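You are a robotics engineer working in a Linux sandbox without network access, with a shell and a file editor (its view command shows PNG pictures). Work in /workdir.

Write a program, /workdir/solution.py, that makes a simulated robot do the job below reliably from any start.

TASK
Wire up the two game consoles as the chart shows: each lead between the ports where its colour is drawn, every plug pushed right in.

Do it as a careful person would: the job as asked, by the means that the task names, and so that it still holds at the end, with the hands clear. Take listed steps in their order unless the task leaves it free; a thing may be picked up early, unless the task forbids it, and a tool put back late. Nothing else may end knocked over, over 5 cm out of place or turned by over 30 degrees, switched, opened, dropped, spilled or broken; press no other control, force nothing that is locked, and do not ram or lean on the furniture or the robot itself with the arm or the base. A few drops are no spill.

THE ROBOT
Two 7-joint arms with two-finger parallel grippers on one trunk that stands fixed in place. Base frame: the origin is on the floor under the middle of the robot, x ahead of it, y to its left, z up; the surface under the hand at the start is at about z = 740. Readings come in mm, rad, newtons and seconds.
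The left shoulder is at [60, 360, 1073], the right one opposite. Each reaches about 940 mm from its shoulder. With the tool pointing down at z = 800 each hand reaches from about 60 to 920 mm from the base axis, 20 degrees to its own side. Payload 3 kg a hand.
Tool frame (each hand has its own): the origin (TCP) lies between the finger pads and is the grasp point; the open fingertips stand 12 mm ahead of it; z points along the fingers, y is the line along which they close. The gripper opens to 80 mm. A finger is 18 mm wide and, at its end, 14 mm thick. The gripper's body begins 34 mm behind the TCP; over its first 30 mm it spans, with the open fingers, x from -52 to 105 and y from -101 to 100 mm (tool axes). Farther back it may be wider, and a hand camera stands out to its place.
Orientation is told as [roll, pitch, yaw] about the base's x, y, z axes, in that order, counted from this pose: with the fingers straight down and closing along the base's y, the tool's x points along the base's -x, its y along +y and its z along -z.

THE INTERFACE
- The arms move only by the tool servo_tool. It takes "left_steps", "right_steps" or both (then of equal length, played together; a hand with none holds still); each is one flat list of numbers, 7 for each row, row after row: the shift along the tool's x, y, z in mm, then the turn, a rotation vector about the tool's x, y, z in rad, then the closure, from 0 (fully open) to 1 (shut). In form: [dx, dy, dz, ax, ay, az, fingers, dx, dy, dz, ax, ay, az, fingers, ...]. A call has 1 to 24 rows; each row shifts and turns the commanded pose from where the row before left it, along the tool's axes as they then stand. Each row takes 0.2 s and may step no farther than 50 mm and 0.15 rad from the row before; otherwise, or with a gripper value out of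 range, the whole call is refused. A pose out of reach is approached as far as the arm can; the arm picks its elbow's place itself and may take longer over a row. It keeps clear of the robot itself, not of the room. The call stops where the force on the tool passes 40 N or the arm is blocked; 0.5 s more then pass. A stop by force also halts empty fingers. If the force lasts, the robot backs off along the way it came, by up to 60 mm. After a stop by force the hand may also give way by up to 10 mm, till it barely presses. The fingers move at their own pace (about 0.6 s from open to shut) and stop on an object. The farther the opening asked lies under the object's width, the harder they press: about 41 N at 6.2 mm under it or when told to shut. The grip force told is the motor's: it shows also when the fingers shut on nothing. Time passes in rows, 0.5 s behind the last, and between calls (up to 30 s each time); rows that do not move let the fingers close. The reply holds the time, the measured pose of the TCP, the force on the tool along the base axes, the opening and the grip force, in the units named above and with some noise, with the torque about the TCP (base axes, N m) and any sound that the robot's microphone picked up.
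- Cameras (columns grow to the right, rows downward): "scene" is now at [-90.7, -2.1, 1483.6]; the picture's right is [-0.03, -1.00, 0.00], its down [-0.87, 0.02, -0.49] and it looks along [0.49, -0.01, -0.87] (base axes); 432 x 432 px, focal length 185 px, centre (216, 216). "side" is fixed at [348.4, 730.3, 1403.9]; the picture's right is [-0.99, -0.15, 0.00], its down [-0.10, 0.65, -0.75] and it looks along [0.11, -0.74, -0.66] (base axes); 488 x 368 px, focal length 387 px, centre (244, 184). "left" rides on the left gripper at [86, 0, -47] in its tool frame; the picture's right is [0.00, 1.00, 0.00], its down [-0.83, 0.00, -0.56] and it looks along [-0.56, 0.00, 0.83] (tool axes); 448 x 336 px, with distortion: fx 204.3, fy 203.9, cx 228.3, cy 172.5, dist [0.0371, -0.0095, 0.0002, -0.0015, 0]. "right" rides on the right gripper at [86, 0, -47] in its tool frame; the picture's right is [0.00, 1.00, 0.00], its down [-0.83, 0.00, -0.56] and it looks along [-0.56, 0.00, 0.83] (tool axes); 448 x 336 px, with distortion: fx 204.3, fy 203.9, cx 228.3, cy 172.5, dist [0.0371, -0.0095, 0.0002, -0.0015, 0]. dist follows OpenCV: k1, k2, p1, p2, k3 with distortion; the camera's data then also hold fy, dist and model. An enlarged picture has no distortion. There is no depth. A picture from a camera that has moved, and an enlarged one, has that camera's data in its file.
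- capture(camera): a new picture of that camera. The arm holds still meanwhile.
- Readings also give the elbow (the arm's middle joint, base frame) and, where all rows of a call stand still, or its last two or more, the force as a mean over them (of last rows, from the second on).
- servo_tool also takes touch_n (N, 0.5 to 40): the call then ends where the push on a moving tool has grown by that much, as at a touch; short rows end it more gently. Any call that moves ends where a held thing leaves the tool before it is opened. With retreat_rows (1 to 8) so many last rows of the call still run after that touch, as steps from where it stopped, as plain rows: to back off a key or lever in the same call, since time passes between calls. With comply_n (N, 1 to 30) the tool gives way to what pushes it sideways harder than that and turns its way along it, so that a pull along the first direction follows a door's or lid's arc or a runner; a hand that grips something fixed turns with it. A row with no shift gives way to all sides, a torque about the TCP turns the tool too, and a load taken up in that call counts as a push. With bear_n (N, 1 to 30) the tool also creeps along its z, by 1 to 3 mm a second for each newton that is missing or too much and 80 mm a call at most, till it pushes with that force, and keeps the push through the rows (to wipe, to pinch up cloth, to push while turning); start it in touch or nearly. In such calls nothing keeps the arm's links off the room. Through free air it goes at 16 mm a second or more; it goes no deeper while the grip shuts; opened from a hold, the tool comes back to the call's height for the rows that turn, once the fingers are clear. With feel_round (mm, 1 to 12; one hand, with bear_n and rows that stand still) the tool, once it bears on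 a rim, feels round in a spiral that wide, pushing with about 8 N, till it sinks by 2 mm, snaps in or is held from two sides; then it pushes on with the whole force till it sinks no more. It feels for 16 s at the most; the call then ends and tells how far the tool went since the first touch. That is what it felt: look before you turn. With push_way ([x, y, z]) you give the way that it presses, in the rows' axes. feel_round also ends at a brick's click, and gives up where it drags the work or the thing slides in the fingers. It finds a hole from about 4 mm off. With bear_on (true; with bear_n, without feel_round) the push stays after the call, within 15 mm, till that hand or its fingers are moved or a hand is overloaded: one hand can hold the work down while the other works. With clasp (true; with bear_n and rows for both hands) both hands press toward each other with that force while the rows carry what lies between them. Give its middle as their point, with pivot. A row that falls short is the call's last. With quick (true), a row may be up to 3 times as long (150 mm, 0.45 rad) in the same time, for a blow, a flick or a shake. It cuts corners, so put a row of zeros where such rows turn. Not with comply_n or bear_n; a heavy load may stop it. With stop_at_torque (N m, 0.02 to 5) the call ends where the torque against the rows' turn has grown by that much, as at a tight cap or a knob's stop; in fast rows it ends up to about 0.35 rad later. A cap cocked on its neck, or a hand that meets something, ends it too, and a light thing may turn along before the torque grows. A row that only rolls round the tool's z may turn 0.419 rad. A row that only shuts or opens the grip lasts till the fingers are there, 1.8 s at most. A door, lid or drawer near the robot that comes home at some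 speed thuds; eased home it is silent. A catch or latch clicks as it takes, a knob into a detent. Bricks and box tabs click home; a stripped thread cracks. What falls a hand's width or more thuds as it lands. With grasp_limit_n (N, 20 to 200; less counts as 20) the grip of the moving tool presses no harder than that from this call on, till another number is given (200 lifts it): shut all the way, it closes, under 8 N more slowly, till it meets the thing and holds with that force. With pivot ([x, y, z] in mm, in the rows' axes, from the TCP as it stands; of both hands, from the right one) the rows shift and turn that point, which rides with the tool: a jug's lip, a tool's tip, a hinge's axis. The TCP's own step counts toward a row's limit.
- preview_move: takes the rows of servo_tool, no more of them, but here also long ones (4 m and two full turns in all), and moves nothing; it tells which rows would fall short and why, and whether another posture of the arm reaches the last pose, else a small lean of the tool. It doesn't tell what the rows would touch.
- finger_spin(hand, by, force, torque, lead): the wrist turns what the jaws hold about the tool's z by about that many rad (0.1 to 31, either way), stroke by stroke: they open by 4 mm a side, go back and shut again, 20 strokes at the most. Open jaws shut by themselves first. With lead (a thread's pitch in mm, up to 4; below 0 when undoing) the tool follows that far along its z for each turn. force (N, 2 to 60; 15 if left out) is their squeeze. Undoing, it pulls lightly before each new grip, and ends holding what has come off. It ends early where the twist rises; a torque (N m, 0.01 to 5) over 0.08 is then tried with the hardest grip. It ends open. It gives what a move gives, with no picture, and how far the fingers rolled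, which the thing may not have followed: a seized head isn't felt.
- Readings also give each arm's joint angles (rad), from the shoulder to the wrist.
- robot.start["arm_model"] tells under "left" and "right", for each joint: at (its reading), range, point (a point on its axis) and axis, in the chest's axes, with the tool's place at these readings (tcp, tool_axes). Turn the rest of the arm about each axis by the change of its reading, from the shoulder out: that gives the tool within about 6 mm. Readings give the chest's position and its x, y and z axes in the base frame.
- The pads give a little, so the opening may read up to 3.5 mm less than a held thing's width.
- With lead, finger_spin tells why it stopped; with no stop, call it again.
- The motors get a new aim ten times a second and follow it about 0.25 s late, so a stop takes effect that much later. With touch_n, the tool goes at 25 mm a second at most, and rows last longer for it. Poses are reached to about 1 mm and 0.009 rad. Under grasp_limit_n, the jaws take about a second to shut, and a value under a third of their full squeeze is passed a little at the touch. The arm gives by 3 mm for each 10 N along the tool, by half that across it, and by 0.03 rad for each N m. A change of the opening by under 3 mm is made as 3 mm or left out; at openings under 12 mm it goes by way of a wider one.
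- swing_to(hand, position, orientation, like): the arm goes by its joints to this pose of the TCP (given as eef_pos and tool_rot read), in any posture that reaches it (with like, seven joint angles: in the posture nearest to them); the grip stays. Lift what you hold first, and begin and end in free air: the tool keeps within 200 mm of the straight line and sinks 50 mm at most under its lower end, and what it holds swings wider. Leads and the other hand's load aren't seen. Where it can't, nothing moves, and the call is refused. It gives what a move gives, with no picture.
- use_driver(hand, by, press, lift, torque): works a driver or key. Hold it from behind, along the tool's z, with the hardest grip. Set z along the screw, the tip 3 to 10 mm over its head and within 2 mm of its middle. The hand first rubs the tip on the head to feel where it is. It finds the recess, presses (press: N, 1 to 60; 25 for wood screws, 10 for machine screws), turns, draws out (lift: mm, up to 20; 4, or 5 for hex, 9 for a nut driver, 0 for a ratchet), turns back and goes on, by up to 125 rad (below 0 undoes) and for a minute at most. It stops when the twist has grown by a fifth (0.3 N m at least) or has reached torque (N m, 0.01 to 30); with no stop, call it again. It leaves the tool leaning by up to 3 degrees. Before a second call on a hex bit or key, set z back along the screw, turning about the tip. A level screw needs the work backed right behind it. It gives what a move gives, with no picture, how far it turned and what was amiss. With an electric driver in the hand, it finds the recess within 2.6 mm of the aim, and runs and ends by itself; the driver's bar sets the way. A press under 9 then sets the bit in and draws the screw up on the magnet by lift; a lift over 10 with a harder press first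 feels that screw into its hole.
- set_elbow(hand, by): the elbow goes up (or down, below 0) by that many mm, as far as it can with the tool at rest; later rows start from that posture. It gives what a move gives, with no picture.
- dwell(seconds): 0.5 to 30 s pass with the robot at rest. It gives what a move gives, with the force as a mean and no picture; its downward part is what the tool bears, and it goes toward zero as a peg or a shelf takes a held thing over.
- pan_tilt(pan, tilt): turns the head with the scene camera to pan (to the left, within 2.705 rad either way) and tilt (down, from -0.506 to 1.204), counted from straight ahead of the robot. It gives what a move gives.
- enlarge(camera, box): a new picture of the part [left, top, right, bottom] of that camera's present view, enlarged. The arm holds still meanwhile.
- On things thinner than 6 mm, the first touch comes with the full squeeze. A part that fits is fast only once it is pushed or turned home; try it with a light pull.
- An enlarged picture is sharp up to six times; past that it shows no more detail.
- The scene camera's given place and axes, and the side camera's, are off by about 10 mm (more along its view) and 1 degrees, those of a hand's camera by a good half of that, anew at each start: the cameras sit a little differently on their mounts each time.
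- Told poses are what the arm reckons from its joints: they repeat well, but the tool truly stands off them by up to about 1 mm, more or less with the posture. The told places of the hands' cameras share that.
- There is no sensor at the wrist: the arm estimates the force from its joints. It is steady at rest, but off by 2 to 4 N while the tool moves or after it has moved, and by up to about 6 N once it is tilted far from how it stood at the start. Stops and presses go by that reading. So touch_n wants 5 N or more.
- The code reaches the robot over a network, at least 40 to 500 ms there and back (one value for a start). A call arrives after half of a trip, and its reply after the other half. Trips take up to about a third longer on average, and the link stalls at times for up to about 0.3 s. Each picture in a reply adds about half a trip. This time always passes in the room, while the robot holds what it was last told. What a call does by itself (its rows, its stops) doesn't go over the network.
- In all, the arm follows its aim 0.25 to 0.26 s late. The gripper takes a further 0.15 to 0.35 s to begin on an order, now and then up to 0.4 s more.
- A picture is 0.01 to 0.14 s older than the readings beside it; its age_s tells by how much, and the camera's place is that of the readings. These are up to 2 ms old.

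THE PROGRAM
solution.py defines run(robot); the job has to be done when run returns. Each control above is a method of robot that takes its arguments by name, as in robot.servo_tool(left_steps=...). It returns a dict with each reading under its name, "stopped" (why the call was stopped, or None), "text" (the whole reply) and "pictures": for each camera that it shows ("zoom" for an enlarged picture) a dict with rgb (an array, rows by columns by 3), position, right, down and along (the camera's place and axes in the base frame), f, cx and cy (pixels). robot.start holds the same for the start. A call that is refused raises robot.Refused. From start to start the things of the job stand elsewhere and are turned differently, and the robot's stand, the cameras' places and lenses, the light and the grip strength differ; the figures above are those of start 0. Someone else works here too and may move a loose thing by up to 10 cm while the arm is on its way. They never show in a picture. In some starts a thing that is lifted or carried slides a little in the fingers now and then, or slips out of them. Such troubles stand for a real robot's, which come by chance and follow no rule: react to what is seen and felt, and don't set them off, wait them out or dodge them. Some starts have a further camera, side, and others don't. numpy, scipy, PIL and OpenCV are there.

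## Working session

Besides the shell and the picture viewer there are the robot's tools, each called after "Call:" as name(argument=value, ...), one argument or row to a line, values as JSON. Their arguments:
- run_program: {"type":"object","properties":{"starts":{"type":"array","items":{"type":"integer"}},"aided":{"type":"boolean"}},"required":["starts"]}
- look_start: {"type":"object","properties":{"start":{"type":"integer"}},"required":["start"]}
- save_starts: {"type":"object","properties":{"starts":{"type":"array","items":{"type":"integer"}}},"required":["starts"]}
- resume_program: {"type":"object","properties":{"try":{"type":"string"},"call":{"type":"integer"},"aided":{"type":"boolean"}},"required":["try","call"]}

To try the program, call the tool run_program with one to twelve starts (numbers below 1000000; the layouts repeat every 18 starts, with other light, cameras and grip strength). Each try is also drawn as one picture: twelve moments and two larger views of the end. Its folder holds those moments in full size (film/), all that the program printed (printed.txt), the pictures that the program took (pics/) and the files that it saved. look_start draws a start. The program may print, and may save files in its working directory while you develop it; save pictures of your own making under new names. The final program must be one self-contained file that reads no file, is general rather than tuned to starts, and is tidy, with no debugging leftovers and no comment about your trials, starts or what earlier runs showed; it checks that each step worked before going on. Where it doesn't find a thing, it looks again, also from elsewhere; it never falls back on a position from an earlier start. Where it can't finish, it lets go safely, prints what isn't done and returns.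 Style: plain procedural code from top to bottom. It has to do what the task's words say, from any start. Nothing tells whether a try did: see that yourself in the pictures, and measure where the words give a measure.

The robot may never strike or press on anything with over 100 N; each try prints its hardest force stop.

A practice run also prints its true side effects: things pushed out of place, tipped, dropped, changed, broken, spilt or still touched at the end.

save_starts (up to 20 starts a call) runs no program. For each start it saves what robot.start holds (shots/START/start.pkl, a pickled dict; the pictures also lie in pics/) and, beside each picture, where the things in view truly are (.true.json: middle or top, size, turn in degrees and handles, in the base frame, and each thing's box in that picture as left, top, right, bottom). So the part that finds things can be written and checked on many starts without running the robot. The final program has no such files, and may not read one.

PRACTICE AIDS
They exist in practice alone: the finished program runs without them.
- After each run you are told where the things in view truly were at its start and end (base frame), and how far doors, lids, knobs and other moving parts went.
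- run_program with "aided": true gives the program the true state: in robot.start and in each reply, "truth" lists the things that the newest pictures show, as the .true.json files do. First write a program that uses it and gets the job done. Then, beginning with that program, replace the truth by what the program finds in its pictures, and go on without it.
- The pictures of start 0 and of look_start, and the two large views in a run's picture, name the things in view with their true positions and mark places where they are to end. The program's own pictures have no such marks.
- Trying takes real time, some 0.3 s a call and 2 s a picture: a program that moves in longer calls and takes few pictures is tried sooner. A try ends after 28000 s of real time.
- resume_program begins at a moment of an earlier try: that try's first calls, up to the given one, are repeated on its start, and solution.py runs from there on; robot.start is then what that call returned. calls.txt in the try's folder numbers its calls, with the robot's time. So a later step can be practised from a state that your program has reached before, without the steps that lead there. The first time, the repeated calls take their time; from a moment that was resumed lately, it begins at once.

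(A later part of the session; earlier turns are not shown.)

Call:
run_program(
  starts=[19,27,31,21,36,11,12,14,15,1,22,34],
  aided=true,
)

```text
start 19: the program ran to its end; ended at 683 s after 410 calls; force stops 0; side effects: none; picture: runs/017_start19/film.png
truly, at the start (base frame, mm): yellow lead middle [285.0, 198.0, 742.0]; yellow plug middle [443.0, 379.0, 746.0], turned -96.0 degrees; yellow plug middle [405.0, -9.0, 746.0], turned -96.0 degrees; green lead middle [317.0, 183.0, 744.0]; green plug middle [414.0, 192.0, 745.0], turned -116.0 degrees; green plug middle [373.0, 101.0, 746.0], turned -116.0 degrees; blue lead middle [354.0, 101.0, 743.0]; blue plug middle [441.0, 141.0, 746.0], turned -95.0 degrees; blue plug middle [434.0, 48.0, 746.0], turned -94.0 degrees; red lead middle [291.0, -282.0, 742.0]; red plug middle [421.0, -94.0, 746.0], turned -87.0 degrees; red plug middle [442.0, -453.0, 746.0], turned -87.0 degrees; white lead middle [377.0, -190.0, 743.0]; white plug middle [462.0, -136.0, 746.0], turned -91.0 degrees; white plug middle [460.0, -247.0, 746.0], turned -91.0 degrees; small monitor middle [606.0, -266.0, 841.0], turned -90.0 degrees
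truly, at the end (base frame, mm): yellow lead middle [366.0, 188.0, 750.0]; yellow plug middle [509.0, 383.0, 774.0], turned -86.0 degrees; yellow plug middle [509.0, -10.0, 774.0], turned -90.0 degrees; green lead middle [419.0, 265.0, 762.0]; green plug middle [510.0, 315.0, 773.0], turned -89.0 degrees; green plug middle [494.0, 210.0, 774.0], turned -88.0 degrees; blue lead middle [419.0, 89.0, 762.0]; blue plug middle [495.0, 140.0, 774.0], turned -89.0 degrees; blue plug middle [509.0, 47.0, 773.0], turned -90.0 degrees; red lead middle [369.0, -256.0, 751.0]; red plug middle [512.0, -70.0, 774.0], turned -90.0 degrees; red plug middle [512.0, -430.0, 774.0], turned -90.0 degrees; white lead middle [416.0, -176.0, 762.0]; white plug middle [509.0, -127.0, 774.0], turned -90.0 degrees; white plug middle [491.0, -235.0, 774.0], turned -91.0 degrees; speaker middle [591.0, -430.0, 826.0], turned -90.0 degrees
0 remarks; ['All ten plugs are home.']

start 27: the program ran to its end; ended at 574 s after 392 calls; force stops 0; side effects: none; picture: runs/017_start27/film.png
truly, at the start (base frame, mm): yellow lead middle [289.0, 213.0, 742.0]; yellow plug middle [451.0, 391.0, 746.0], turned -94.0 degrees; yellow plug middle [407.0, 4.0, 746.0], turned -97.0 degrees; green lead middle [286.0, 262.0, 745.0]; green plug middle [369.0, 317.0, 745.0], turned -85.0 degrees; green plug middle [371.0, 217.0, 745.0], turned -86.0 degrees; blue lead middle [331.0, 118.0, 743.0]; blue plug middle [410.0, 172.0, 746.0], turned -85.0 degrees; blue plug middle [419.0, 79.0, 746.0], turned -85.0 degrees; red lead middle [281.0, -247.0, 742.0]; red plug middle [396.0, -50.0, 746.0], turned -82.0 degrees; red plug middle [443.0, -407.0, 746.0], turned -82.0 degrees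; white lead middle [374.0, -150.0, 743.0]; white plug middle [475.0, -142.0, 746.0], turned -119.0 degrees; white plug middle [421.0, -240.0, 746.0], turned -119.0 degrees; small monitor middle [597.0, -268.0, 841.0], turned -91.0 degrees
truly, at the end (base frame, mm): yellow lead middle [358.0, 191.0, 750.0]; yellow plug middle [489.0, 385.0, 774.0], turned -89.0 degrees; yellow plug middle [510.0, -10.0, 774.0], turned -90.0 degrees; green lead middle [418.0, 258.0, 762.0]; green plug middle [490.0, 315.0, 774.0], turned -88.0 degrees; green plug middle [510.0, 210.0, 774.0], turned -90.0 degrees; blue lead middle [427.0, 94.0, 762.0]; blue plug middle [510.0, 140.0, 774.0], turned -90.0 degrees; blue plug middle [509.0, 47.0, 773.0], turned -90.0 degrees; red lead middle [364.0, -244.0, 751.0]; red plug middle [512.0, -70.0, 774.0], turned -90.0 degrees; red plug middle [503.0, -431.0, 774.0], turned -98.0 degrees; white lead middle [413.0, -176.0, 762.0]; white plug middle [510.0, -127.0, 774.0], turned -90.0 degrees; white plug middle [481.0, -237.0, 774.0], turned -90.0 degrees; speaker middle [581.0, -442.0, 826.0], turned -98.0 degrees
0 remarks; ['All ten plugs are home.']

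start 31: the program ran to its end; ended at 573 s after 405 calls; force stops 0; side effects: none; picture: runs/017_start31/film.png
truly, at the start (base frame, mm): yellow lead middle [280.0, 178.0, 742.0]; yellow plug middle [399.0, 386.0, 746.0], turned -84.0 degrees; yellow plug middle [439.0, -2.0, 746.0], turned -84.0 degrees; green lead middle [312.0, 232.0, 743.0]; green plug middle [392.0, 288.0, 745.0], turned -85.0 degrees; green plug middle [400.0, 189.0, 745.0], turned -85.0 degrees; blue lead middle [354.0, 100.0, 743.0]; blue plug middle [437.0, 149.0, 746.0], turned -89.0 degrees; blue plug middle [439.0, 56.0, 746.0], turned -89.0 degrees; red lead middle [297.0, -268.0, 742.0]; red plug middle [409.0, -70.0, 746.0], turned -82.0 degrees; red plug middle [462.0, -426.0, 746.0], turned -82.0 degrees; white lead middle [358.0, -194.0, 743.0]; white plug middle [443.0, -139.0, 746.0], turned -90.0 degrees; white plug middle [442.0, -250.0, 746.0], turned -90.0 degrees; small monitor middle [625.0, -268.0, 841.0], turned -90.0 degrees
truly, at the end (base frame, mm): yellow lead middle [353.0, 178.0, 750.0]; yellow plug middle [494.0, 377.0, 774.0], turned -85.0 degrees; yellow plug middle [500.0, -8.0, 774.0], turned -86.0 degrees; green lead middle [420.0, 254.0, 762.0]; green plug middle [499.0, 308.0, 774.0], turned -87.0 degrees; green plug middle [509.0, 209.0, 774.0], turned -89.0 degrees; blue lead middle [420.0, 96.0, 763.0]; blue plug middle [509.0, 140.0, 774.0], turned -91.0 degrees; blue plug middle [496.0, 49.0, 774.0], turned -86.0 degrees; red lead middle [366.0, -257.0, 751.0]; red plug middle [506.0, -68.0, 774.0], turned -86.0 degrees; red plug middle [512.0, -430.0, 774.0], turned -90.0 degrees; white lead middle [425.0, -181.0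, 762.0]; white plug middle [508.0, -124.0, 773.0], turned -90.0 degrees; white plug middle [509.0, -237.0, 774.0], turned -91.0 degrees; speaker middle [591.0, -430.0, 826.0], turned -90.0 degrees
0 remarks; ['All ten plugs are home.']

start 21: the program ran to its end; ended at 608 s after 410 calls; force stops 0; side effects: none; picture: runs/017_start21/film.png
truly, at the start (base frame, mm): yellow lead middle [312.0, 224.0, 742.0]; yellow plug middle [452.0, 427.0, 746.0], turned -81.0 degrees; yellow plug middle [463.0, 38.0, 746.0], turned -89.0 degrees; green lead middle [321.0, 305.0, 743.0]; green plug middle [406.0, 351.0, 745.0], turned -92.0 degrees; green plug middle [403.0, 251.0, 745.0], turned -94.0 degrees; blue lead middle [360.0, 165.0, 743.0]; blue plug middle [455.0, 169.0, 746.0], turned -117.0 degrees; blue plug middle [413.0, 86.0, 746.0], turned -117.0 degrees; red lead middle [326.0, -199.0, 742.0]; red plug middle [476.0, -27.0, 746.0], turned -93.0 degrees; red plug middle [456.0, -386.0, 746.0], turned -93.0 degrees; white lead middle [325.0, -161.0, 745.0]; white plug middle [376.0, -77.0, 746.0], turned -69.0 degrees; white plug middle [429.0, -181.0, 746.0], turned -69.0 degrees; grey console middle [610.0, 395.0, 790.0], turned -90.0 degrees
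truly, at the end (base frame, mm): yellow lead middle [366.0, 232.0, 750.0]; yellow plug middle [509.0, 431.0, 773.0], turned -89.0 degrees; yellow plug middle [510.0, 40.0, 774.0], turned -90.0 degrees; green lead middle [426.0, 311.0, 762.0]; green plug middle [509.0, 362.0, 774.0], turned -90.0 degrees; green plug middle [509.0, 259.0, 774.0], turned -90.0 degrees; blue lead middle [427.0, 143.0, 762.0]; blue plug middle [510.0, 190.0, 774.0], turned -90.0 degrees; blue plug middle [510.0, 97.0, 774.0], turned -90.0 degrees; red lead middle [370.0, -200.0, 751.0]; red plug middle [513.0, -20.0, 774.0], turned -90.0 degrees; red plug middle [512.0, -383.0, 774.0], turned -89.0 degrees; white lead middle [419.0, -126.0, 762.0]; white plug middle [510.0, -77.0, 774.0], turned -90.0 degrees; white plug middle [495.0, -183.0, 774.0], turned -91.0 degrees; speaker middle [591.0, -382.0, 826.0], turned -90.0 degrees
0 remarks; ['All ten plugs are home.']

start 36: the program ran to its end; ended at 603 s after 406 calls; force stops 0; side effects: none; picture: runs/017_start36/film.png
truly, at the start (base frame, mm): yellow lead middle [244.0, 192.0, 733.0]; yellow plug middle [399.0, 375.0, 746.0], turned -95.0 degrees; yellow plug middle [367.0, -13.0, 746.0], turned -95.0 degrees; green lead middle [279.0, 246.0, 743.0]; green plug middle [366.0, 289.0, 745.0], turned -94.0 degrees; green plug middle [359.0, 190.0, 745.0], turned -94.0 degrees; blue lead middle [363.0, 139.0, 743.0]; blue plug middle [462.0, 142.0, 746.0], turned -122.0 degrees; blue plug middle [413.0, 63.0, 746.0], turned -122.0 degrees; red lead middle [283.0, -124.0, 743.0]; red plug middle [466.0, 12.0, 746.0], turned -106.0 degrees; red plug middle [369.0, -335.0, 746.0], turned -106.0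 degrees; white lead middle [372.0, -187.0, 743.0]; white plug middle [468.0, -153.0, 746.0], turned -104.0 degrees; white plug middle [442.0, -261.0, 746.0], turned -104.0 degrees; small monitor middle [615.0, -269.0, 841.0], turned -90.0 degrees
truly, at the end (base frame, mm): yellow lead middle [362.0, 185.0, 748.0]; yellow plug middle [496.0, 380.0, 773.0], turned -89.0 degrees; yellow plug middle [509.0, -10.0, 773.0], turned -90.0 degrees; green lead middle [421.0, 262.0, 761.0]; green plug middle [497.0, 310.0, 773.0], turned -91.0 degrees; green plug middle [510.0, 210.0, 774.0], turned -90.0 degrees; blue lead middle [428.0, 86.0, 763.0]; blue plug middle [510.0, 140.0, 774.0], turned -90.0 degrees; blue plug middle [510.0, 47.0, 774.0], turned -90.0 degrees; red lead middle [370.0, -250.0, 751.0]; red plug middle [511.0, -70.0, 774.0], turned -90.0 degrees; red plug middle [508.0, -440.0, 774.0], turned -85.0 degrees; white lead middle [421.0, -181.0, 763.0]; white plug middle [510.0, -127.0, 774.0], turned -90.0 degrees; white plug middle [498.0, -239.0, 774.0], turned -90.0 degrees; speaker middle [587.0, -433.0, 826.0], turned -86.0 degrees
1 remarks; ['All ten plugs are home.']

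start 11: the program ran to its end; ended at 537 s after 374 calls; force stops 0; side effects: none; picture: runs/017_start11/film.png
truly, at the start (base frame, mm): yellow lead middle [384.0, 235.0, 734.0]; yellow plug middle [563.0, 395.0, 746.0], turned -103.0 degrees; yellow plug middle [476.0, 15.0, 746.0], turned -103.0 degrees; green lead middle [490.0, 253.0, 743.0]; green plug middle [554.0, 327.0, 745.0], turned -71.0 degrees; green plug middle [587.0, 233.0, 745.0], turned -71.0 degrees; blue lead middle [490.0, 140.0, 743.0]; blue plug middle [585.0, 152.0, 746.0], turned -112.0 degrees; blue plug middle [550.0, 66.0, 746.0], turned -112.0 degrees; red lead middle [442.0, -183.0, 742.0]; red plug middle [586.0, -6.0, 746.0], turned -91.0 degrees; red plug middle [578.0, -366.0, 746.0], turned -91.0 degrees; white lead middle [512.0, -129.0, 743.0]; white plug middle [601.0, -80.0, 746.0], turned -94.0 degrees; white plug middle [592.0, -191.0, 746.0], turned -94.0 degrees; small monitor middle [775.0, -218.0, 841.0], turned -90.0 degrees
truly, at the end (base frame, mm): yellow lead middle [513.0, 239.0, 750.0]; yellow plug middle [660.0, 430.0, 774.0], turned -89.0 degrees; yellow plug middle [653.0, 41.0, 774.0], turned -90.0 degrees; green lead middle [576.0, 311.0, 762.0]; green plug middle [659.0, 360.0, 774.0], turned -90.0 degrees; green plug middle [659.0, 260.0, 774.0], turned -90.0 degrees; blue lead middle [574.0, 145.0, 762.0]; blue plug middle [660.0, 190.0, 774.0], turned -90.0 degrees; blue plug middle [653.0, 98.0, 773.0], turned -90.0 degrees; red lead middle [516.0, -194.0, 751.0]; red plug middle [657.0, -19.0, 774.0], turned -90.0 degrees; red plug middle [661.0, -380.0, 774.0], turned -90.0 degrees; white lead middle [573.0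, -133.0, 761.0]; white plug middle [655.0, -76.0, 773.0], turned -89.0 degrees; white plug middle [659.0, -187.0, 774.0], turned -90.0 degrees; speaker middle [740.0, -380.0, 826.0], turned -90.0 degrees
0 remarks; ['All ten plugs are home.']

start 12: the program ran to its end; ended at 600 s after 405 calls; force stops 0; side effects: none; picture: runs/017_start12/film.png
truly, at the start (base frame, mm): yellow lead middle [398.0, 203.0, 742.0]; yellow plug middle [536.0, 400.0, 746.0], turned -90.0 degrees; yellow plug middle [539.0, 10.0, 746.0], turned -90.0 degrees; green lead middle [479.0, 282.0, 743.0]; green plug middle [562.0, 334.0, 745.0], turned -88.0 degrees; green plug middle [565.0, 234.0, 745.0], turned -88.0 degrees; blue lead middle [395.0, 9.0, 744.0]; blue plug middle [483.0, 49.0, 746.0], turned -94.0 degrees; blue plug middle [474.0, -44.0, 746.0], turned -94.0 degrees; red lead middle [410.0, -264.0, 742.0]; red plug middle [550.0, -84.0, 746.0], turned -90.0 degrees; red plug middle [550.0, -444.0, 746.0], turned -90.0 degrees; white lead middle [443.0, -216.0, 743.0]; white plug middle [500.0, -131.0, 746.0], turned -67.0 degrees; white plug middle [543.0, -234.0, 746.0], turned -67.0 degrees; small monitor middle [725.0, -268.0, 841.0], turned -90.0 degrees
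truly, at the end (base frame, mm): yellow lead middle [456.0, 190.0, 750.0]; yellow plug middle [587.0, 383.0, 774.0], turned -90.0 degrees; yellow plug middle [609.0, -10.0, 774.0], turned -91.0 degrees; green lead middle [516.0, 254.0, 762.0]; green plug middle [586.0, 312.0, 773.0], turned -90.0 degrees; green plug middle [610.0, 207.0, 774.0], turned -89.0 degrees; blue lead middle [527.0, 95.0, 763.0]; blue plug middle [609.0, 139.0, 774.0], turned -94.0 degrees; blue plug middle [610.0, 47.0, 774.0], turned -90.0 degrees; red lead middle [460.0, -251.0, 751.0]; red plug middle [612.0, -70.0, 774.0], turned -90.0 degrees; red plug middle [594.0, -436.0, 774.0], turned -98.0 degrees; white lead middle [526.0, -182.0, 763.0]; white plug middle [610.0, -127.0, 774.0], turned -90.0 degrees; white plug middle [609.0, -238.0, 774.0], turned -90.0 degrees; speaker middle [672.0, -447.0, 826.0], turned -98.0 degrees
0 remarks; ['All ten plugs are home.']

start 14: the program ran to its end; ended at 719 s after 459 calls; force stops 0; side effects: none; picture: runs/017_start14/film.png
truly, at the start (base frame, mm): yellow lead middle [478.0, 183.0, 742.0]; yellow plug middle [632.0, 369.0, 746.0], turned -93.0 degrees; yellow plug middle [608.0, -20.0, 746.0], turned -93.0 degrees; green lead middle [460.0, 263.0, 745.0]; green plug middle [549.0, 294.0, 745.0], turned -103.0 degrees; green plug middle [537.0, 199.0, 745.0], turned -101.0 degrees; blue lead middle [501.0, 70.0, 743.0]; blue plug middle [578.0, 127.0, 746.0], turned -82.0 degrees; blue plug middle [590.0, 35.0, 746.0], turned -82.0 degrees; red lead middle [529.0, -223.0, 743.0]; red plug middle [675.0, -51.0, 746.0], turned -89.0 degrees; red plug middle [667.0, -410.0, 746.0], turned -93.0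 degrees; white lead middle [529.0, -141.0, 744.0]; white plug middle [630.0, -125.0, 746.0], turned -115.0 degrees; white plug middle [583.0, -226.0, 746.0], turned -115.0 degrees; small monitor middle [825.0, -268.0, 841.0], turned -90.0 degrees
truly, at the end (base frame, mm): yellow lead middle [561.0, 184.0, 750.0]; yellow plug middle [700.0, 386.0, 774.0], turned -84.0 degrees; yellow plug middle [710.0, -10.0, 774.0], turned -90.0 degrees; green lead middle [617.0, 266.0, 762.0]; green plug middle [707.0, 317.0, 774.0], turned -85.0 degrees; green plug middle [694.0, 212.0, 774.0], turned -90.0 degrees; blue lead middle [619.0, 92.0, 762.0]; blue plug middle [693.0, 143.0, 774.0], turned -92.0 degrees; blue plug middle [710.0, 47.0, 774.0], turned -90.0 degrees; red lead middle [593.0, -249.0, 751.0]; red plug middle [713.0, -70.0, 774.0], turned -90.0 degrees; red plug middle [713.0, -430.0, 773.0], turned -91.0 degrees; white lead middle [626.0, -183.0, 757.0]; white plug middle [710.0, -127.0, 773.0], turned -89.0 degrees; white plug middle [709.0, -237.0, 774.0], turned -90.0 degrees; speaker middle [791.0, -430.0, 826.0], turned -90.0 degrees
2 remarks; ['All ten plugs are home.']

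start 15: the program ran to its end; ended at 743 s after 402 calls; force stops 0; side effects: none; picture: runs/017_start15/film.png
truly, at the start (base frame, mm): yellow lead middle [415.0, 167.0, 743.0]; yellow plug middle [534.0, 377.0, 746.0], turned -86.0 degrees; yellow plug middle [577.0, -11.0, 746.0], turned -84.0 degrees; green lead middle [408.0, 308.0, 744.0]; green plug middle [504.0, 319.0, 745.0], turned -113.0 degrees; green plug middle [468.0, 231.0, 745.0], turned -111.0 degrees; blue lead middle [469.0, 74.0, 743.0]; blue plug middle [521.0, 155.0, 746.0], turned -62.0 degrees; blue plug middle [564.0, 73.0, 746.0], turned -62.0 degrees; red lead middle [297.0, -147.0, 709.0]; red plug middle [426.0, 29.0, 746.0], turned -92.0 degrees; red plug middle [423.0, -326.0, 746.0], turned -91.0 degrees; white lead middle [458.0, -199.0, 743.0]; white plug middle [548.0, -153.0, 746.0], turned -96.0 degrees; white plug middle [536.0, -264.0, 746.0], turned -96.0 degrees; small monitor middle [725.0, -268.0, 841.0], turned -90.0 degrees
truly, at the end (base frame, mm): yellow lead middle [488.0, 156.0, 751.0]; yellow plug middle [609.0, 380.0, 774.0], turned -89.0 degrees; yellow plug middle [609.0, -10.0, 774.0], turned -89.0 degrees; green lead middle [526.0, 262.0, 759.0]; green plug middle [610.0, 311.0, 774.0], turned -91.0 degrees; green plug middle [609.0, 210.0, 773.0], turned -91.0 degrees; blue lead middle [526.0, 93.0, 763.0]; blue plug middle [610.0, 140.0, 774.0], turned -90.0 degrees; blue plug middle [609.0, 47.0, 773.0], turned -90.0 degrees; red lead middle [460.0, -232.0, 751.0]; red plug middle [612.0, -70.0, 774.0], turned -90.0 degrees; red plug middle [595.0, -426.0, 774.0], turned -96.0 degrees; white lead middle [525.0,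 -182.0, 762.0]; white plug middle [610.0, -127.0, 774.0], turned -90.0 degrees; white plug middle [608.0, -238.0, 774.0], turned -89.0 degrees; speaker middle [674.0, -434.0, 826.0], turned -96.0 degrees
1 remarks; ['All ten plugs are home.']

start 1: the program ran to its end; ended at 1256 s after 836 calls; force stops 0; side effects: none; picture: runs/017_start1/film.png
truly, at the start (base frame, mm): yellow lead middle [285.0, 198.0, 742.0]; yellow plug middle [443.0, 379.0, 746.0], turned -96.0 degrees; yellow plug middle [405.0, -9.0, 746.0], turned -96.0 degrees; green lead middle [317.0, 183.0, 744.0]; green plug middle [414.0, 192.0, 745.0], turned -116.0 degrees; green plug middle [373.0, 101.0, 746.0], turned -116.0 degrees; blue lead middle [354.0, 101.0, 743.0]; blue plug middle [441.0, 141.0, 746.0], turned -95.0 degrees; blue plug middle [434.0, 48.0, 746.0], turned -94.0 degrees; red lead middle [291.0, -282.0, 742.0]; red plug middle [421.0, -94.0, 746.0], turned -87.0 degrees; red plug middle [442.0, -453.0, 746.0], turned -87.0 degrees; white lead middle [377.0, -190.0, 743.0]; white plug middle [462.0, -136.0, 746.0], turned -91.0 degrees; white plug middle [460.0, -247.0, 746.0], turned -91.0 degrees; cream console middle [594.0, 178.0, 790.0], turned -88.0 degrees
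truly, at the end (base frame, mm): yellow lead middle [361.0, 175.0, 749.0]; yellow plug middle [507.0, 364.0, 773.0], turned -83.0 degrees; yellow plug middle [509.0, -10.0, 773.0], turned -91.0 degrees; green lead middle [418.0, 259.0, 761.0]; green plug middle [509.0, 298.0, 773.0], turned -93.0 degrees; green plug middle [492.0, 210.0, 773.0], turned -88.0 degrees; blue lead middle [419.0, 88.0, 762.0]; blue plug middle [494.0, 140.0, 774.0], turned -88.0 degrees; blue plug middle [510.0, 47.0, 774.0], turned -90.0 degrees; red lead middle [369.0, -256.0, 751.0]; red plug middle [511.0, -70.0, 774.0], turned -90.0 degrees; red plug middle [512.0, -430.0, 774.0], turned -90.0 degrees; white lead middle [417.0, -177.0, 762.0]; white plug middle [510.0, -127.0, 774.0], turned -90.0 degrees; white plug middle [491.0, -235.0, 774.0], turned -90.0 degrees; speaker middle [591.0, -430.0, 826.0], turned -90.0 degrees
17 remarks; ['Not done: grey console VIDEO']

start 22: the program ran to its end; ended at 529 s after 396 calls; force stops 0; side effects: none; picture: runs/017_start22/film.png
truly, at the start (base frame, mm): yellow lead middle [482.0, 241.0, 742.0]; yellow plug middle [637.0, 424.0, 746.0], turned -95.0 degrees; yellow plug middle [605.0, 35.0, 746.0], turned -95.0 degrees; green lead middle [499.0, 324.0, 743.0]; green plug middle [597.0, 331.0, 745.0], turned -117.0 degrees; green plug middle [552.0, 241.0, 745.0], turned -117.0 degrees; blue lead middle [562.0, 130.0, 743.0]; blue plug middle [644.0, 180.0, 746.0], turned -88.0 degrees; blue plug middle [648.0, 87.0, 746.0], turned -88.0 degrees; red lead middle [455.0, -189.0, 741.0]; red plug middle [625.0, -36.0, 746.0], turned -100.0 degrees; red plug middle [562.0, -390.0, 746.0], turned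 -100.0 degrees; white lead middle [562.0, -136.0, 743.0]; white plug middle [657.0, -101.0, 746.0], turned -103.0 degrees; white plug middle [632.0, -209.0, 746.0], turned -103.0 degrees; small monitor middle [822.0, -220.0, 841.0], turned -90.0 degrees
truly, at the end (base frame, mm): yellow lead middle [564.0, 240.0, 750.0]; yellow plug middle [710.0, 430.0, 774.0], turned -90.0 degrees; yellow plug middle [708.0, 44.0, 774.0], turned -92.0 degrees; green lead middle [626.0, 311.0, 762.0]; green plug middle [710.0, 360.0, 774.0], turned -90.0 degrees; green plug middle [709.0, 260.0, 774.0], turned -90.0 degrees; blue lead middle [625.0, 147.0, 762.0]; blue plug middle [708.0, 190.0, 774.0], turned -91.0 degrees; blue plug middle [708.0, 101.0, 773.0], turned -91.0 degrees; red lead middle [568.0, -191.0, 751.0]; red plug middle [708.0, -16.0, 774.0], turned -92.0 degrees; red plug middle [712.0, -380.0, 774.0], turned -90.0 degrees; white lead middle [621.0, -131.0, 762.0]; white plug middle [703.0, -73.0, 773.0], turned -91.0 degrees; white plug middle [706.0, -189.0, 774.0], turned -90.0 degrees; speaker middle [790.0, -380.0, 826.0], turned -90.0 degrees
1 remarks; ['All ten plugs are home.']

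start 34: the program ran to its end; ended at 502 s after 388 calls; force stops 0; side effects: none; picture: runs/017_start34/film.png
truly, at the start (base frame, mm): yellow lead middle [503.0, 189.0, 742.0]; yellow plug middle [634.0, 394.0, 746.0], turned -86.0 degrees; yellow plug middle [651.0, 4.0, 746.0], turned -85.0 degrees; green lead middle [511.0, 223.0, 743.0]; green plug middle [551.0, 314.0, 745.0], turned -54.0 degrees; green plug middle [608.0, 232.0, 745.0], turned -53.0 degrees; blue lead middle [491.0, 63.0, 746.0]; blue plug middle [575.0, 110.0, 746.0], turned -89.0 degrees; blue plug middle [574.0, 17.0, 746.0], turned -91.0 degrees; red lead middle [479.0, -208.0, 742.0]; red plug middle [649.0, -56.0, 746.0], turned -100.0 degrees; red plug middle [586.0, -410.0, 746.0], turned -100.0 degrees; white lead middle [536.0, -209.0, 743.0]; white plug middle [600.0, -130.0, 746.0], turned -72.0 degrees; white plug middle [634.0, -235.0, 746.0], turned -72.0 degrees; small monitor middle [825.0, -268.0, 841.0], turned -90.0 degrees
truly, at the end (base frame, mm): yellow lead middle [566.0, 189.0, 750.0]; yellow plug middle [707.0, 386.0, 774.0], turned -91.0 degrees; yellow plug middle [709.0, -9.0, 774.0], turned -91.0 degrees; green lead middle [624.0, 263.0, 762.0]; green plug middle [705.0, 316.0, 774.0], turned -91.0 degrees; green plug middle [709.0, 210.0, 774.0], turned -90.0 degrees; blue lead middle [627.0, 93.0, 763.0]; blue plug middle [710.0, 140.0, 774.0], turned -90.0 degrees; blue plug middle [710.0, 47.0, 774.0], turned -90.0 degrees; red lead middle [568.0, -237.0, 751.0]; red plug middle [712.0, -70.0, 774.0], turned -90.0 degrees; red plug middle [710.0, -427.0, 774.0], turned -95.0 degrees; white lead middle [625.0, -182.0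, 763.0]; white plug middle [710.0, -127.0, 774.0], turned -90.0 degrees; white plug middle [708.0, -238.0, 774.0], turned -90.0 degrees; speaker middle [788.0, -432.0, 826.0], turned -93.0 degrees
0 remarks; ['All ten plugs are home.']
```

```bash
cd /workdir; for s in 36 14 15 22 1; do echo "== $s"; grep -E 'TROUBLE|STOPPED|REFUSED|Traceback|SAID| off ' runs/017_start$s/log.txt | grep -v '\] TROUBLE' | cut -c1-200; done
```

```text
== 36
[83] SAID At the cream console LINK: the green plug has slid in the fingers.
[85] STOPPED servo_tool stopped in row 15 (left hand): the force on the tool changed by as much as was asked; the commanded pose now lies on the row's line, as far along as the tool got
[406] SAID All ten plugs are home.
== 14
[376] SAID At the speaker AUDIO: the red plug did not go into the speaker AUDIO port.
[422] STOPPED servo_tool stopped in row 8 (right hand): the force on the tool changed by as much as was asked; the commanded pose now lies on the row's line, as far along as the tool got
[426] SAID At the speaker AUDIO: the plug in the speaker AUDIO port is not home.
[459] SAID All ten plugs are home.
== 15
[314] SAID At the switch AUDIO: the red plug has to be laid down and taken anew.
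[316] STOPPED servo_tool stopped in row 15 (right hand): the force on the tool changed by as much as was asked; the commanded pose now lies on the row's line, as far along as the tool got
[402] SAID All ten plugs are home.
== 22
[209] SAID At the monitor VIDEO: the white plug has slid in the fingers.
[396] SAID All ten plugs are home.
== 1
[290] SAID At the grey console VIDEO: the yellow plug did not go into the grey console VIDEO port.
[292] STOPPED servo_tool stopped in row 12 (left hand): the force on the tool changed by as much as was asked; the commanded pose now lies on the row's line, as far along as the tool got
[296] SAID Looking again: the lettering of the grey console was not found.
[356] STOPPED servo_tool stopped in row 6 (left hand): the force on the tool changed by as much as was asked; the commanded pose now lies on the row's line, as far along as the tool got
[361] SAID At the grey console VIDEO: the plug in the grey console VIDEO port is not home.
[399] SAID At the grey console VIDEO: the plug in the grey console VIDEO port is not home.
[422] SAID At the grey console VIDEO: the plug in the grey console VIDEO port is not home.
[561] SAID At the grey console VIDEO: the plug in the grey console VIDEO port is not home.
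[585] SAID At the grey console VIDEO: the plug in the grey console VIDEO port is not home.
[608] SAID At the grey console VIDEO: the plug in the grey console VIDEO port is not home.
[631] SAID At the grey console VIDEO: the plug in the grey console VIDEO port is not home.
[665] SAID At the grey console VIDEO: the plug in the grey console VIDEO port is not home.
[688] SAID At the grey console VIDEO: the plug in the grey console VIDEO port is not home.
[710] SAID At the grey console VIDEO: the plug in the grey console VIDEO port is not home.
[734] SAID At the grey console VIDEO: the plug in the grey console VIDEO port is not home.
[773] SAID At the grey console VIDEO: the plug in the grey console VIDEO port is not home.
[792] SAID At the grey console VIDEO: the plug in the grey console VIDEO port is not home.
[813] SAID At the grey console VIDEO: the plug in the grey console VIDEO port is not home.
[835] SAID At the grey console VIDEO: the plug in the grey console VIDEO port is not home.
[836] SAID Not done: grey console VIDEO
```

```bash
cd /workdir; grep -n "=====" runs/017_start1/log.txt | head -14; awk '/===== grey console VIDEO/{n++} n>=1&&n<=2' runs/017_start1/log.txt | head -90 | cut -c1-190
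```

```text
15:[36] ===== grey console LINK green left 0
40:[70] ===== cream console LINK green left 0
63:[102] ===== cream console VIDEO blue left 0
86:[134] ===== switch IN 1 blue left 0
109:[169] ===== switch OUT white right 0
134:[204] ===== monitor VIDEO white right 0
160:[242] ===== grey console VIDEO yellow left 0
200:[294] ===== grey console VIDEO yellow left 1
259:[361] ===== grey console VIDEO yellow left 2
296:[399] ===== grey console VIDEO yellow left 3
317:[423] ===== switch IN 2 yellow right 0
339:[455] ===== switch AUDIO red right 0
365:[491] ===== speaker AUDIO red right 0
412:[542] ===== grey console VIDEO yellow left 0
[242] ===== grey console VIDEO yellow left 0
[244] front grey console [507.1 346.3] 0.08 0.49 1.00
[244] lettering grey console [507.1 346.3] 0.08 0.98
[246] loose yellow [458.57 377.39] -0.13 0.94
[249] hover yellow [457.28 377.61] -0.10 [-1.31  0.05] 1.00 spot [414.25 340.54]
[250] grip 0.10 0.29 32.00 [-17.57   0.    10.24] True
[253] closed 20.2 29.0 -0.14 [-0.9 -0.3  2.6]
[257] held yellow [ 0.09 -0.01 -0.56] [-0.   -0.47 -0.2 ] 1.00 lack 0 roll 0.00
[257] port grey console VIDEO [-0.    0.41 -0.2 ] [504.15 381.58 773.1 ] 0.50 1.00
[262] lined [-10.58   0.12   0.8 ] [-1.  -0.4  1.8] [ 0.08  0.31 -0.07  2.69  0.22  0.04 -0.12]
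[263]   push [ 3.2  0.3 -0.4] 4.89 [-4.9 -0.1  1.2]
[264]   push [ 4.   0.3 -0.3] 7.21 [-7.2 -0.4  1.6]
[265]   push [ 4.4  0.3 -0.3] 10.31 [-10.3  -0.6   2.6]
[266]   push [ 5.6  0.3 -0.1] 12.28 [-12.3  -0.3   3.5]
[267]   push [ 5.9  0.7 -0.2] 14.25 [-14.1  -2.4   4. ]
[268]   push [ 7.6  1.  -0.4] 14.34 [-14.3  -1.1   4.2]
[269]   push [ 9.4  1.7 -0.3] 10.56 [-10.7   1.2   1. ]
[270]   push [12.5  2.3 -0.4] 4.73 [-4.8  0.7 -4.9]
[271]   push [14.5  1.4 -1. ] 4.58 [-4.7  1.3 -5.3]
[272]   push [15.8  2.3 -0.8] 5.07 [-5.2  1.3 -6.6]
[273]   push [17.3  2.4 -0.9] 5.66 [-5.8  1.4 -5.8]
[274]   push [18.5  2.3 -0.9] 7.03 [-7.3  2.9 -4.1]
[275]   push [20.5  2.3 -0.9] 3.09 [-3.2  1.2 -8.6]
[276]   push [21.7  3.  -0.8] 5.46 [-5.6  1.4 -8.1]
[277]   push [24.1  3.1 -1.3] 10.01 [-10.2   1.8   0. ]
[278]   push [25.1  2.6 -0.9] 4.68 [-4.9  2.4 -7.9]
[279]   push [26.2  2.9 -0.8] 5.60 [-5.8  2.1 -7.6]
[280]   push [26.6  3.4 -0.8] 7.61 [-7.9  3.2 -6.5]
[281]   push [28.   4.2 -0.9] 8.74 [-9.1  4.  -5.9]
[282]   push [28.5  4.3 -0.8] 9.89 [-10.4   5.7  -5.6]
[283]   push [29.4  4.7 -0.8] 12.88 [-13.4   5.7  -4.4]
[284]   push [29.7  4.7 -0.7] 18.55 [-18.9   3.4  -2.9]
[285]   push [29.7  4.7 -0.7] 22.04 [-22.4   3.4  -1.9]
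[286]   push [29.8  4.7 -0.7] 24.83 [-25.2   3.4  -1.1]
[287]   push [29.9  4.8 -0.6] 30.10 [-30.5   3.5   0.5]
[288]   push [30.3  4.6 -0.3] 31.19 [-31.6   3.6  -1.4]
[289]   eased [29.8  3.2  0. ] [-3.9  3.6 -8.8]
[290] SAID At the grey console VIDEO: the yellow plug did not go into the grey console VIDEO port.
[290] TROUBLE the yellow plug did not go into the grey console VIDEO port
[292] STOPPED servo_tool stopped in row 12 (left hand): the force on the tool changed by as much as was asked; the commanded pose now lies on the row's line, as far along as the tool got
[294] ===== grey console VIDEO yellow left 1
[296] front grey console [461.67 342.12] 0.26 0.38 0.74
[296] lettering grey console [465.53 329.43] 0.26 0.41
[296] SAID Looking again: the lettering of the grey console was not found.
[298] front grey console [462.2  342.17] 0.26 0.44 0.80
[298] lettering grey console [468.18 321.25] 0.26 0.97
[300] loose yellow [418.57 339.62] -0.13 0.94
[303] hover yellow [416.94 338.37] -0.19 [-1.45 -1.46] 1.00 spot [378.7  303.61]
[304] grip 0.10 0.29 32.00 [-17.57   0.    10.24] True
[307] closed 20.2 28.8 1.66 [-1.5 -1.   2.3]
[311] held yellow [0.57 0.09 0.03] [ 0.   -0.4   0.23] 1.00 lack 0 roll 0.00
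[311] port grey console VIDEO [ 0.    0.04 -0.18] [459.15 355.11 773.12] 0.50 1.00
[316] lined [-10.43   0.32   0.11] [-2.8 -1.6  0.9] [-1.75 -0.62  2.11  2.67  1.5   0.46 -0.74]
[317]   push [3.  0.3 0.1] 4.94 [-4.9 -0.8  1. ]
[318]   push [3.6 0.8 0.3] 8.10 [-7.4 -3.7  1.5]
[319]   push [ 5.4  1.9 -0.1] 9.31 [-8.7 -3.5  4.8]
[320]   push [ 6.7  2.6 -0.6] 11.90 [-11.3  -3.8   8.9]
[321]   push [ 7.9  2.7 -0.4] 2.53 [-3.1  1.8 -6. ]
[322]   push [ 9.4  3.4 -0.7] 5.82 [-5.7 -1.2 -1.2]
[323]   push [11.8  3.9 -0.4] 4.56 [-5.2  1.8 -4.3]
[324]   push [12.9  4.2 -0.5] 3.88 [-4.5  1.8 -4.7]
[325]   push [13.9  4.5 -0.4] 3.55 [-4.1  1.6 -5. ]
[326]   push [15.1  4.7 -0.6] 4.45 [-4.9  1.1 -4.8]
[327]   push [17.5  5.2 -0.6] 4.30 [-4.9  1.7 -5. ]
[328]   push [18.6  5.7 -0.8] 4.08 [-4.7  1.8 -5.4]
[329]   push [20.3  6.2 -0.6] 3.85 [-4.6  2.3 -5.9]
[330]   push [21.6  7.2 -0.5] 4.49 [-5.1  1.7 -5.5]
[331]   push [23.1  6.9  0.2] 4.28 [-4.8  1.4 -6.3]
[332]   push [24.8  7.2 -0.3] 2.63 [-3.1  1.4 -6.4]
[333]   push [25.9  8.3  0.1] 2.47 [-3.2  2.4 -6.7]
[334]   push [27.5  7.8 -0.3] 2.55 [-3.2  2.1 -6.1]
[335]   push [28.6  8.6 -0.2] 2.41 [-3.   1.9 -6.6]
[336]   push [30.   8.7  0.6] 2.13 [-2.9  2.6 -7. ]
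[337]   push [31.5  9.   0.8] 2.59 [-3.4  2.7 -6.4]
[338]   push [33.4  9.6  0.9] 2.36 [-3.3  3.2 -6.5]
[339]   push [34.7  9.6  0.8] 2.86 [-3.6  2.4 -6.6]
[340]   push [36.4 10.6  0.9] 2.60 [-3.3  2.3 -6.3]
[341]   push [38.  11.1  1.2] 3.38 [-4.   1.9 -6.3]
[342]   push [39.  11.8  1.3] 3.47 [-4.2  2.3 -5.9]
[343]   push [40.2 11.4  0.7] 3.81 [-4.5  2.1 -5.2]
[344]   push [41.7 12.2  1.5] 4.20 [-4.8  1.7 -6.2]
[345]   push [43.5 12.3  1.8] 4.01 [-4.6  1.7 -6.1]
[346]   push [44.7 12.5  1.1] 3.99 [-4.5  1.4 -5.8]
[347]   push [46.3 13.3  2.6] 4.70 [-5.1  0.9 -5.9]
[348]   push [47.8 13.5  1.9] 4.09 [-4.5  1.  -5.2]
[349]   push [49.  13.8  2.5] 4.47 [-5.   1.4 -5.9]
[350]   push [50.1 14.3  1.8] 3.94 [-4.4  1.2 -5.6]
[351]   push [51.8 14.5  2.8] 4.17 [-4.8  1.8 -5.6]
[352]   push [53.  15.1  2.5] 3.62 [-4.2  1.7 -5.5]
[353]   push [54.4 15.8  3. ] 3.70 [-4.2  1.4 -5.7]
```

```bash
cd /workdir; cat tmp/tt.py; python3 tmp/tt.py 017_start1 left yellow 257 296 | cut -c1-200; sed -n '/\[353\]/,/\[423\]/p' runs/017_start1/log.txt | cut -c1-170 | grep -v "  push" ; sed -n '/\[353\]/,/\[423\]/p' runs/017_start1/log.txt | grep "  push" | cut -c1-100 | awk 'NR<=40'
```

```text
import sys; sys.path[:0]=['/workdir','/workdir/tmp']
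import solution as S,rec,numpy as np
run,side,col,a,b=sys.argv[1],sys.argv[2],sys.argv[3],int(sys.argv[4]),int(sys.argv[5])
st,R=rec.load(run);last=None
for i,(n,kw,r) in enumerate(R):
    if isinstance(r,str): continue
    if side+'_eef_pos' in r: last=r
    if a<=i+1<=b:
        T=S.frame(*last[side+'_eef_pos'],*last[side+'_tool_rot'])@S.FINGERS_DOWN
        t=[x for x in r.get('truth',[]) if x['name']==col+' plug']
        t.sort(key=lambda x:np.linalg.norm(np.array(x['centre'])-T[:3,3]))
        print(i+1,n[:6],'t=%.1f'%last['clock'],T[:3,3],np.array(last[side+'_tool_rot']),last[side+'_gripper_width'],np.array(last[side+'_force']),(np.array(t[0]['centre'])-T[:3,3],t[0].get('yaw'),t[0].get('tilt')) if t else '')
257 enlarg t=356.9 [457.9 376.4 777.3] [ 0.   -0.1   0.08] 20.2 [-0.3 -0.2  2.6] (array([ 3.1,  0.6, -8.3]), -85.0, 90)
258 servo_ t=358.6 [468.4 379.  781.5] [ 0.   -0.1   0.09] 20.2 [-1.1 -1.5  1.9] (array([ 3.6,  0. , -8.5]), -85.0, 90)
259 servo_ t=359.6 [470.4 378.9 782.6] [-0.01 -0.1   0.09] 20.2 [-0.9 -1.7  1.3] (array([ 3.6,  0.1, -8.6]), -85.0, 90)
260 servo_ t=360.6 [472.9 378.9 781.6] [-0.01 -0.1   0.08] 20.2 [-2.2 -0.8  1.8] (array([ 4.1,  0.1, -8.6]), -85.0, 90)
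261 servo_ t=361.6 [474.3 379.3 781.5] [ 0.   -0.09  0.08] 20.2 [-1.4 -0.2  2.5] (array([ 3.7,  0.7, -8.5]), -85.0, 89)
262 servo_ t=362.6 [475.1 379.1 782.8] [ 0.   -0.1   0.09] 20.2 [-1.  -0.4  1.8] (array([ 3.9,  0.9, -8.8]), -85.0, 90)
263 servo_ t=365.0 [478.3 379.4 782.4] [ 0.   -0.1   0.09] 20.2 [-5.9 -0.5  3. ] (array([ 3.7,  0.6, -8.4]), -85.0, 90)
264 servo_ t=366.6 [479.1 379.4 782.5] [ 0.   -0.09  0.09] 20.2 [-8.2 -0.8  3.4] (array([ 3.9,  0.6, -8.5]), -85.0, 90)
265 servo_ t=368.2 [479.5 379.4 782.5] [ 0.   -0.09  0.09] 20.2 [-11.3  -1.    4.4] (array([ 3.5,  0.6, -8.5]), -85.0, 90)
266 servo_ t=369.9 [480.7 379.4 782.7] [ 0.   -0.09  0.09] 20.2 [-13.3  -0.7   5.3] (array([ 3.3,  0.6, -8.7]), -85.0, 89)
267 servo_ t=371.5 [481.  379.8 782.6] [ 0.   -0.09  0.09] 20.2 [-15.1  -2.8   5.8] (array([ 4. ,  0.2, -8.6]), -85.0, 89)
268 servo_ t=373.1 [482.7 380.1 782.4] [ 0.   -0.09  0.09] 20.2 [-15.3  -1.5   6. ] (array([ 3.3,  0.9, -8.4]), -85.0, 90)
269 servo_ t=374.7 [484.5 380.8 782.5] [ 0.   -0.09  0.09] 20.2 [-11.7   0.8   2.8] (array([ 3.5,  0.2, -8.5]), -85.0, 90)
270 servo_ t=376.3 [487.6 381.4 782.4] [ 0.   -0.09  0.09] 20.2 [-5.8  0.3 -3.1] (array([ 3.4,  0.6, -8.4]), -85.0, 90)
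271 servo_ t=377.9 [489.6 380.5 781.8] [ 0.   -0.09  0.09] 20.2 [-5.7  0.9 -3.5] (array([ 3.4,  0.5, -7.8]), -85.0, 91)
272 servo_ t=379.5 [490.9 381.4 782. ] [ 0.   -0.09  0.09] 20.2 [-6.2  0.9 -4.8] (array([ 3.1,  0.6, -8. ]), -85.0, 91)
273 servo_ t=381.1 [492.4 381.5 781.9] [ 0.   -0.09  0.09] 20.2 [-6.8  1.  -4. ] (array([ 3.6,  0.5, -7.9]), -85.0, 91)
274 servo_ t=382.8 [493.6 381.4 781.9] [ 0.   -0.09  0.09] 20.2 [-8.3  2.5 -2.3] (array([ 3.4,  0.6, -7.9]), -84.0, 91)
275 servo_ t=384.4 [495.6 381.4 781.9] [ 0.   -0.09  0.09] 20.2 [-4.2  0.8 -6.8] (array([ 3.4,  0.6, -7.9]), -85.0, 91)
276 servo_ t=386.0 [496.8 382.1 782. ] [ 0.   -0.09  0.09] 20.2 [-6.6  1.  -6.3] (array([ 3.2, -0.1, -8. ]), -85.0, 91)
277 servo_ t=387.6 [499.2 382.2 781.5] [ 0.   -0.09  0.09] 20.2 [-11.2   1.4   1.8] (array([ 3.8,  0.8, -7.5]), -85.0, 91)
278 servo_ t=389.2 [500.2 381.7 781.9] [ 0.   -0.09  0.09] 20.2 [-5.9  2.  -6.1] (array([ 3.8,  0.3, -7.9]), -85.0, 91)
279 servo_ t=390.8 [501.3 382.  782. ] [ 0.   -0.09  0.09] 20.2 [-6.8  1.7 -5.8] (array([ 3.7,  0. , -8. ]), -85.0, 91)
280 servo_ t=392.4 [501.7 382.5 782. ] [ 0.   -0.09  0.09] 20.2 [-8.9  2.8 -4.7] (array([ 3.3,  0.5, -8. ]), -85.0, 91)
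281 servo_ t=394.0 [503.1 383.3 781.9] [ 0.   -0.09  0.09] 20.2 [-10.1   3.6  -4.1] (array([ 3.9,  0.7, -7.9]), -84.0, 91)
282 servo_ t=395.6 [503.6 383.4 782. ] [ 0.   -0.09  0.1 ] 20.2 [-11.4   5.3  -3.8] (array([ 3.4,  0.6, -8. ]), -84.0, 90)
283 servo_ t=397.2 [504.5 383.8 782. ] [ 0.   -0.08  0.1 ] 20.2 [-14.4   5.3  -2.6] (array([ 3.5,  0.2, -8. ]), -84.0, 90)
284 servo_ t=398.9 [504.8 383.8 782.1] [ 0.   -0.08  0.09] 20.2 [-19.9   3.   -1.1] (array([ 3.2,  0.2, -8.1]), -84.0, 90)
285 servo_ t=400.5 [504.8 383.8 782.1] [ 0.   -0.08  0.09] 20.2 [-23.4   3.   -0.1] (array([ 3.2,  0.2, -8.1]), -84.0, 90)
286 servo_ t=402.1 [504.9 383.8 782.1] [ 0.   -0.08  0.09] 20.2 [-26.2   3.    0.7] (array([ 3.1,  0.2, -8.1]), -84.0, 90)
287 servo_ t=403.7 [505.  383.9 782.2] [ 0.   -0.07  0.09] 20.2 [-31.5   3.1   2.3] (array([ 3. ,  0.1, -8.2]), -85.0, 90)
288 servo_ t=405.3 [505.4 383.7 782.5] [ 0.   -0.07  0.1 ] 20.2 [-32.6   3.2   0.4] (array([ 3.6,  0.3, -8.5]), -85.0, 90)
289 servo_ t=408.5 [504.9 382.3 782.8] [ 0.   -0.09  0.09] 20.2 [-4.9  3.2 -7. ] (array([ 3.1,  0.7, -7.8]), -85.0, 90)
290 servo_ t=411.7 [491.2 379.8 783.1] [ 0.   -0.09  0.09] 20.2 [ 1.4  0.5 -7.1] (array([ 3.8,  0.2, -8.1]), -85.0, 91)
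291 servo_ t=413.8 [394.3 339.6 792.2] [ 0.   -0.1   0.09] 20.0 [-1.1  0.   1.1] (array([  8.7,   0.4, -14.2]), -85.0, 83)
292 servo_ t=416.8 [393.7 339.6 762.2] [ 0.   -0.1   0.09] 20.0 [-0.3 -0.8  2.7] (array([  8.3,   0.4, -14.2]), -85.0, 83)
293 servo_ t=418.4 [393.7 339.6 762.2] [ 0.   -0.1   0.09] 30.8 [-0.3 -0.9  2.8] (array([  9.3,   1.4, -16.2]), -101.0, 90)
294 servo_ t=420.0 [387.8 338.6 818.3] [ 0.   -0.1   0.09] 30.8 [ 0.  -1.3  0.3] (array([ 15.2,   2.4, -72.3]), -101.0, 90)
295 servo_ t=421.8 [391.8 347.2 899.6] [ 0.   -0.15 -0.  ] 30.8 [-0.8 -1.2  3.1] (array([  11.2,   -6.2, -153.6]), -101.0, 90)
296 enlarg t=421.8 [391.8 347.2 899.6] [ 0.   -0.15 -0.  ] 30.8 [-0.8 -1.2  3.1] (array([  11.2,   -6.2, -153.6]), -101.0, 90)
[355]   eased [57.8 16.   3.5] [-4.3  2.5 -5.6]
[356] STOPPED servo_tool stopped in row 6 (left hand): the force on the tool changed by as much as was asked; the commanded pose now lies on the row's line, as far along 
[361] front grey console [511.17 332.95] 0.16 0.30 0.91
[361] lettering grey console [510.92 332.91] 0.15 0.97
[361] in port grey console VIDEO [-3.07 -0.6   0.  ] 1.00
[361] SAID At the grey console VIDEO: the plug in the grey console VIDEO port is not home.
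[361] TROUBLE the plug in the grey console VIDEO port is not home
[361] ===== grey console VIDEO yellow left 2
[364] front grey console [511.27 332.98] 0.14 0.45 0.84
[364] lettering grey console [510.95 333.44] 0.14 0.97
[364] in port grey console VIDEO [-3.46 -0.81  0.  ] 1.00
[394]   eased [23.1  4.  -2.6] [-1.2  5.7 -3.2]
[399] front grey console [523.94 335.52] 0.03 0.42 0.97
[399] lettering grey console [523.44 335.26] 0.02 0.97
[399] in port grey console VIDEO [-4.47 -2.08  0.  ] 0.55
[399] ports grey console VIDEO 0.50 4.00 0.19 0.00
[399] SAID At the grey console VIDEO: the plug in the grey console VIDEO port is not home.
[399] TROUBLE the plug in the grey console VIDEO port is not home
[399] ===== grey console VIDEO yellow left 3
[402] front grey console [523.65 335.28] 0.02 0.41 0.80
[402] lettering grey console [523.65 335.03] 0.02 0.98
[402] in port grey console VIDEO [-4.59 -1.7   0.  ] 0.70
[402] ports grey console VIDEO 0.00 4.00 0.18 0.00
[416]   eased [ 4.3  1.7 -2. ] [-0.1  2.2 -1. ]
[422] front grey console [524.59 335.08] 0.01 0.44 0.93
[422] lettering grey console [524.83 336.08] 0.01 0.97
[422] in port grey console VIDEO [-4.75 -1.15  0.  ] 0.86
[422] SAID At the grey console VIDEO: the plug in the grey console VIDEO port is not home.
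[422] TROUBLE the plug in the grey console VIDEO port is not home
[423] ===== switch IN 2 yellow right 0
[353]   push [54.4 15.8  3. ] 3.70 [-4.2  1.4 -5.7]
[354]   push [56.  15.9  3.3] 3.13 [-3.8  2.1 -5.6]
[355]   push [57.8 16.   3.5] 3.51 [-4.3  2.5 -5.6]
[368]   push [0. 0. 0.] 3.20 [-3.2 -0.2  0.5]
[369]   push [0. 0. 0.] 6.51 [-6.5 -0.5  1. ]
[370]   push [1.3 0.2 0.2] 9.31 [-9.4  0.   1.4]
[371]   push [2.7 0.7 0.3] 9.55 [-9.7  0.4  0.4]
[372]   push [3.8 1.1 0.1] 9.90 [-10.1   0.7   0.5]
[373]   push [4.7 1.6 0.3] 10.17 [-10.4   0.9   0.3]
[374]   push [6.3 1.6 0.1] 11.22 [-11.6   1.9  -0.1]
[375]   push [7.7 2.  0.2] 10.92 [-11.   -0.2  -0.5]
[376]   push [8.2 2.1 0.2] 13.21 [-13.5   1.1  -0.2]
[377]   push [9.  2.6 0.1] 17.65 [-18.1   1.9   0.5]
[378]   push [ 9.1  2.7 -0.1] 20.28 [-20.5   0.1   3.3]
[379]   push [10.9  4.8 -0.2] 17.51 [-18.5   5.7   0.6]
[380]   push [10.9  4.8 -0.2] 21.91 [-22.8   4.7   1.4]
[381]   push [12.   5.9 -0.4] 22.89 [-24.    6.2   1.4]
[382]   push [12.4  6.3 -0.6] 25.88 [-27.2   7.5   2.1]
[383]   push [13.2  6.8 -0.8] 27.05 [-28.5   8.3   1.6]
[384]   push [14.   7.7 -1.1] 29.10 [-30.7   9.2   2.5]
[385]   push [15.   7.9 -1.2] 29.34 [-31.    9.6   1.8]
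[386]   push [16.6  8.6 -1.7] 27.43 [-29.3  11.2   0.4]
[387]   push [16.7  8.6 -1.7] 30.45 [-32.3  10.9   0.9]
[388]   push [18.3  9.4 -1.9] 30.56 [-32.6  12.2   0. ]
[389]   push [19.9 10.2 -2. ] 30.89 [-33.1  13.4  -0.1]
[390]   push [22.1 10.5 -2.2] 30.70 [-32.9  13.3   0.3]
[391]   push [25.4  8.4 -2.4] 23.78 [-25.4   9.7  -1.8]
[392]   push [25.5  8.2 -2.4] 28.20 [-29.8   9.3  -0.6]
[393]   push [25.6  8.1 -2.4] 31.67 [-33.    7.1   0.1]
[406]   push [0. 0. 0.] 6.40 [-6.4 -0.3  1.1]
[407]   push [0.1 0.  0. ] 9.41 [-9.4 -0.6  1.7]
[408]   push [0.1 0.  0. ] 12.61 [-12.6  -0.8   2.2]
[409]   push [ 1.1  0.7 -0.4] 15.30 [-15.3  -0.2   3.1]
[410]   push [ 1.7  1.4 -0.8] 16.38 [-16.4   0.8   2.6]
[411]   push [ 2.3  1.8 -0.7] 19.15 [-19.2   2.    2.7]
[412]   push [ 2.8  2.3 -0.9] 21.78 [-21.8   0.5   3. ]
[413]   push [ 3.2  2.2 -1.1] 28.29 [-28.3   0.1   3.9]
[414]   push [ 3.6  2.3 -1.4] 30.58 [-30.6   0.7   3.3]
[415]   push [ 4.9  2.5 -1.6] 31.77 [-31.8   1.1   2.5]
```

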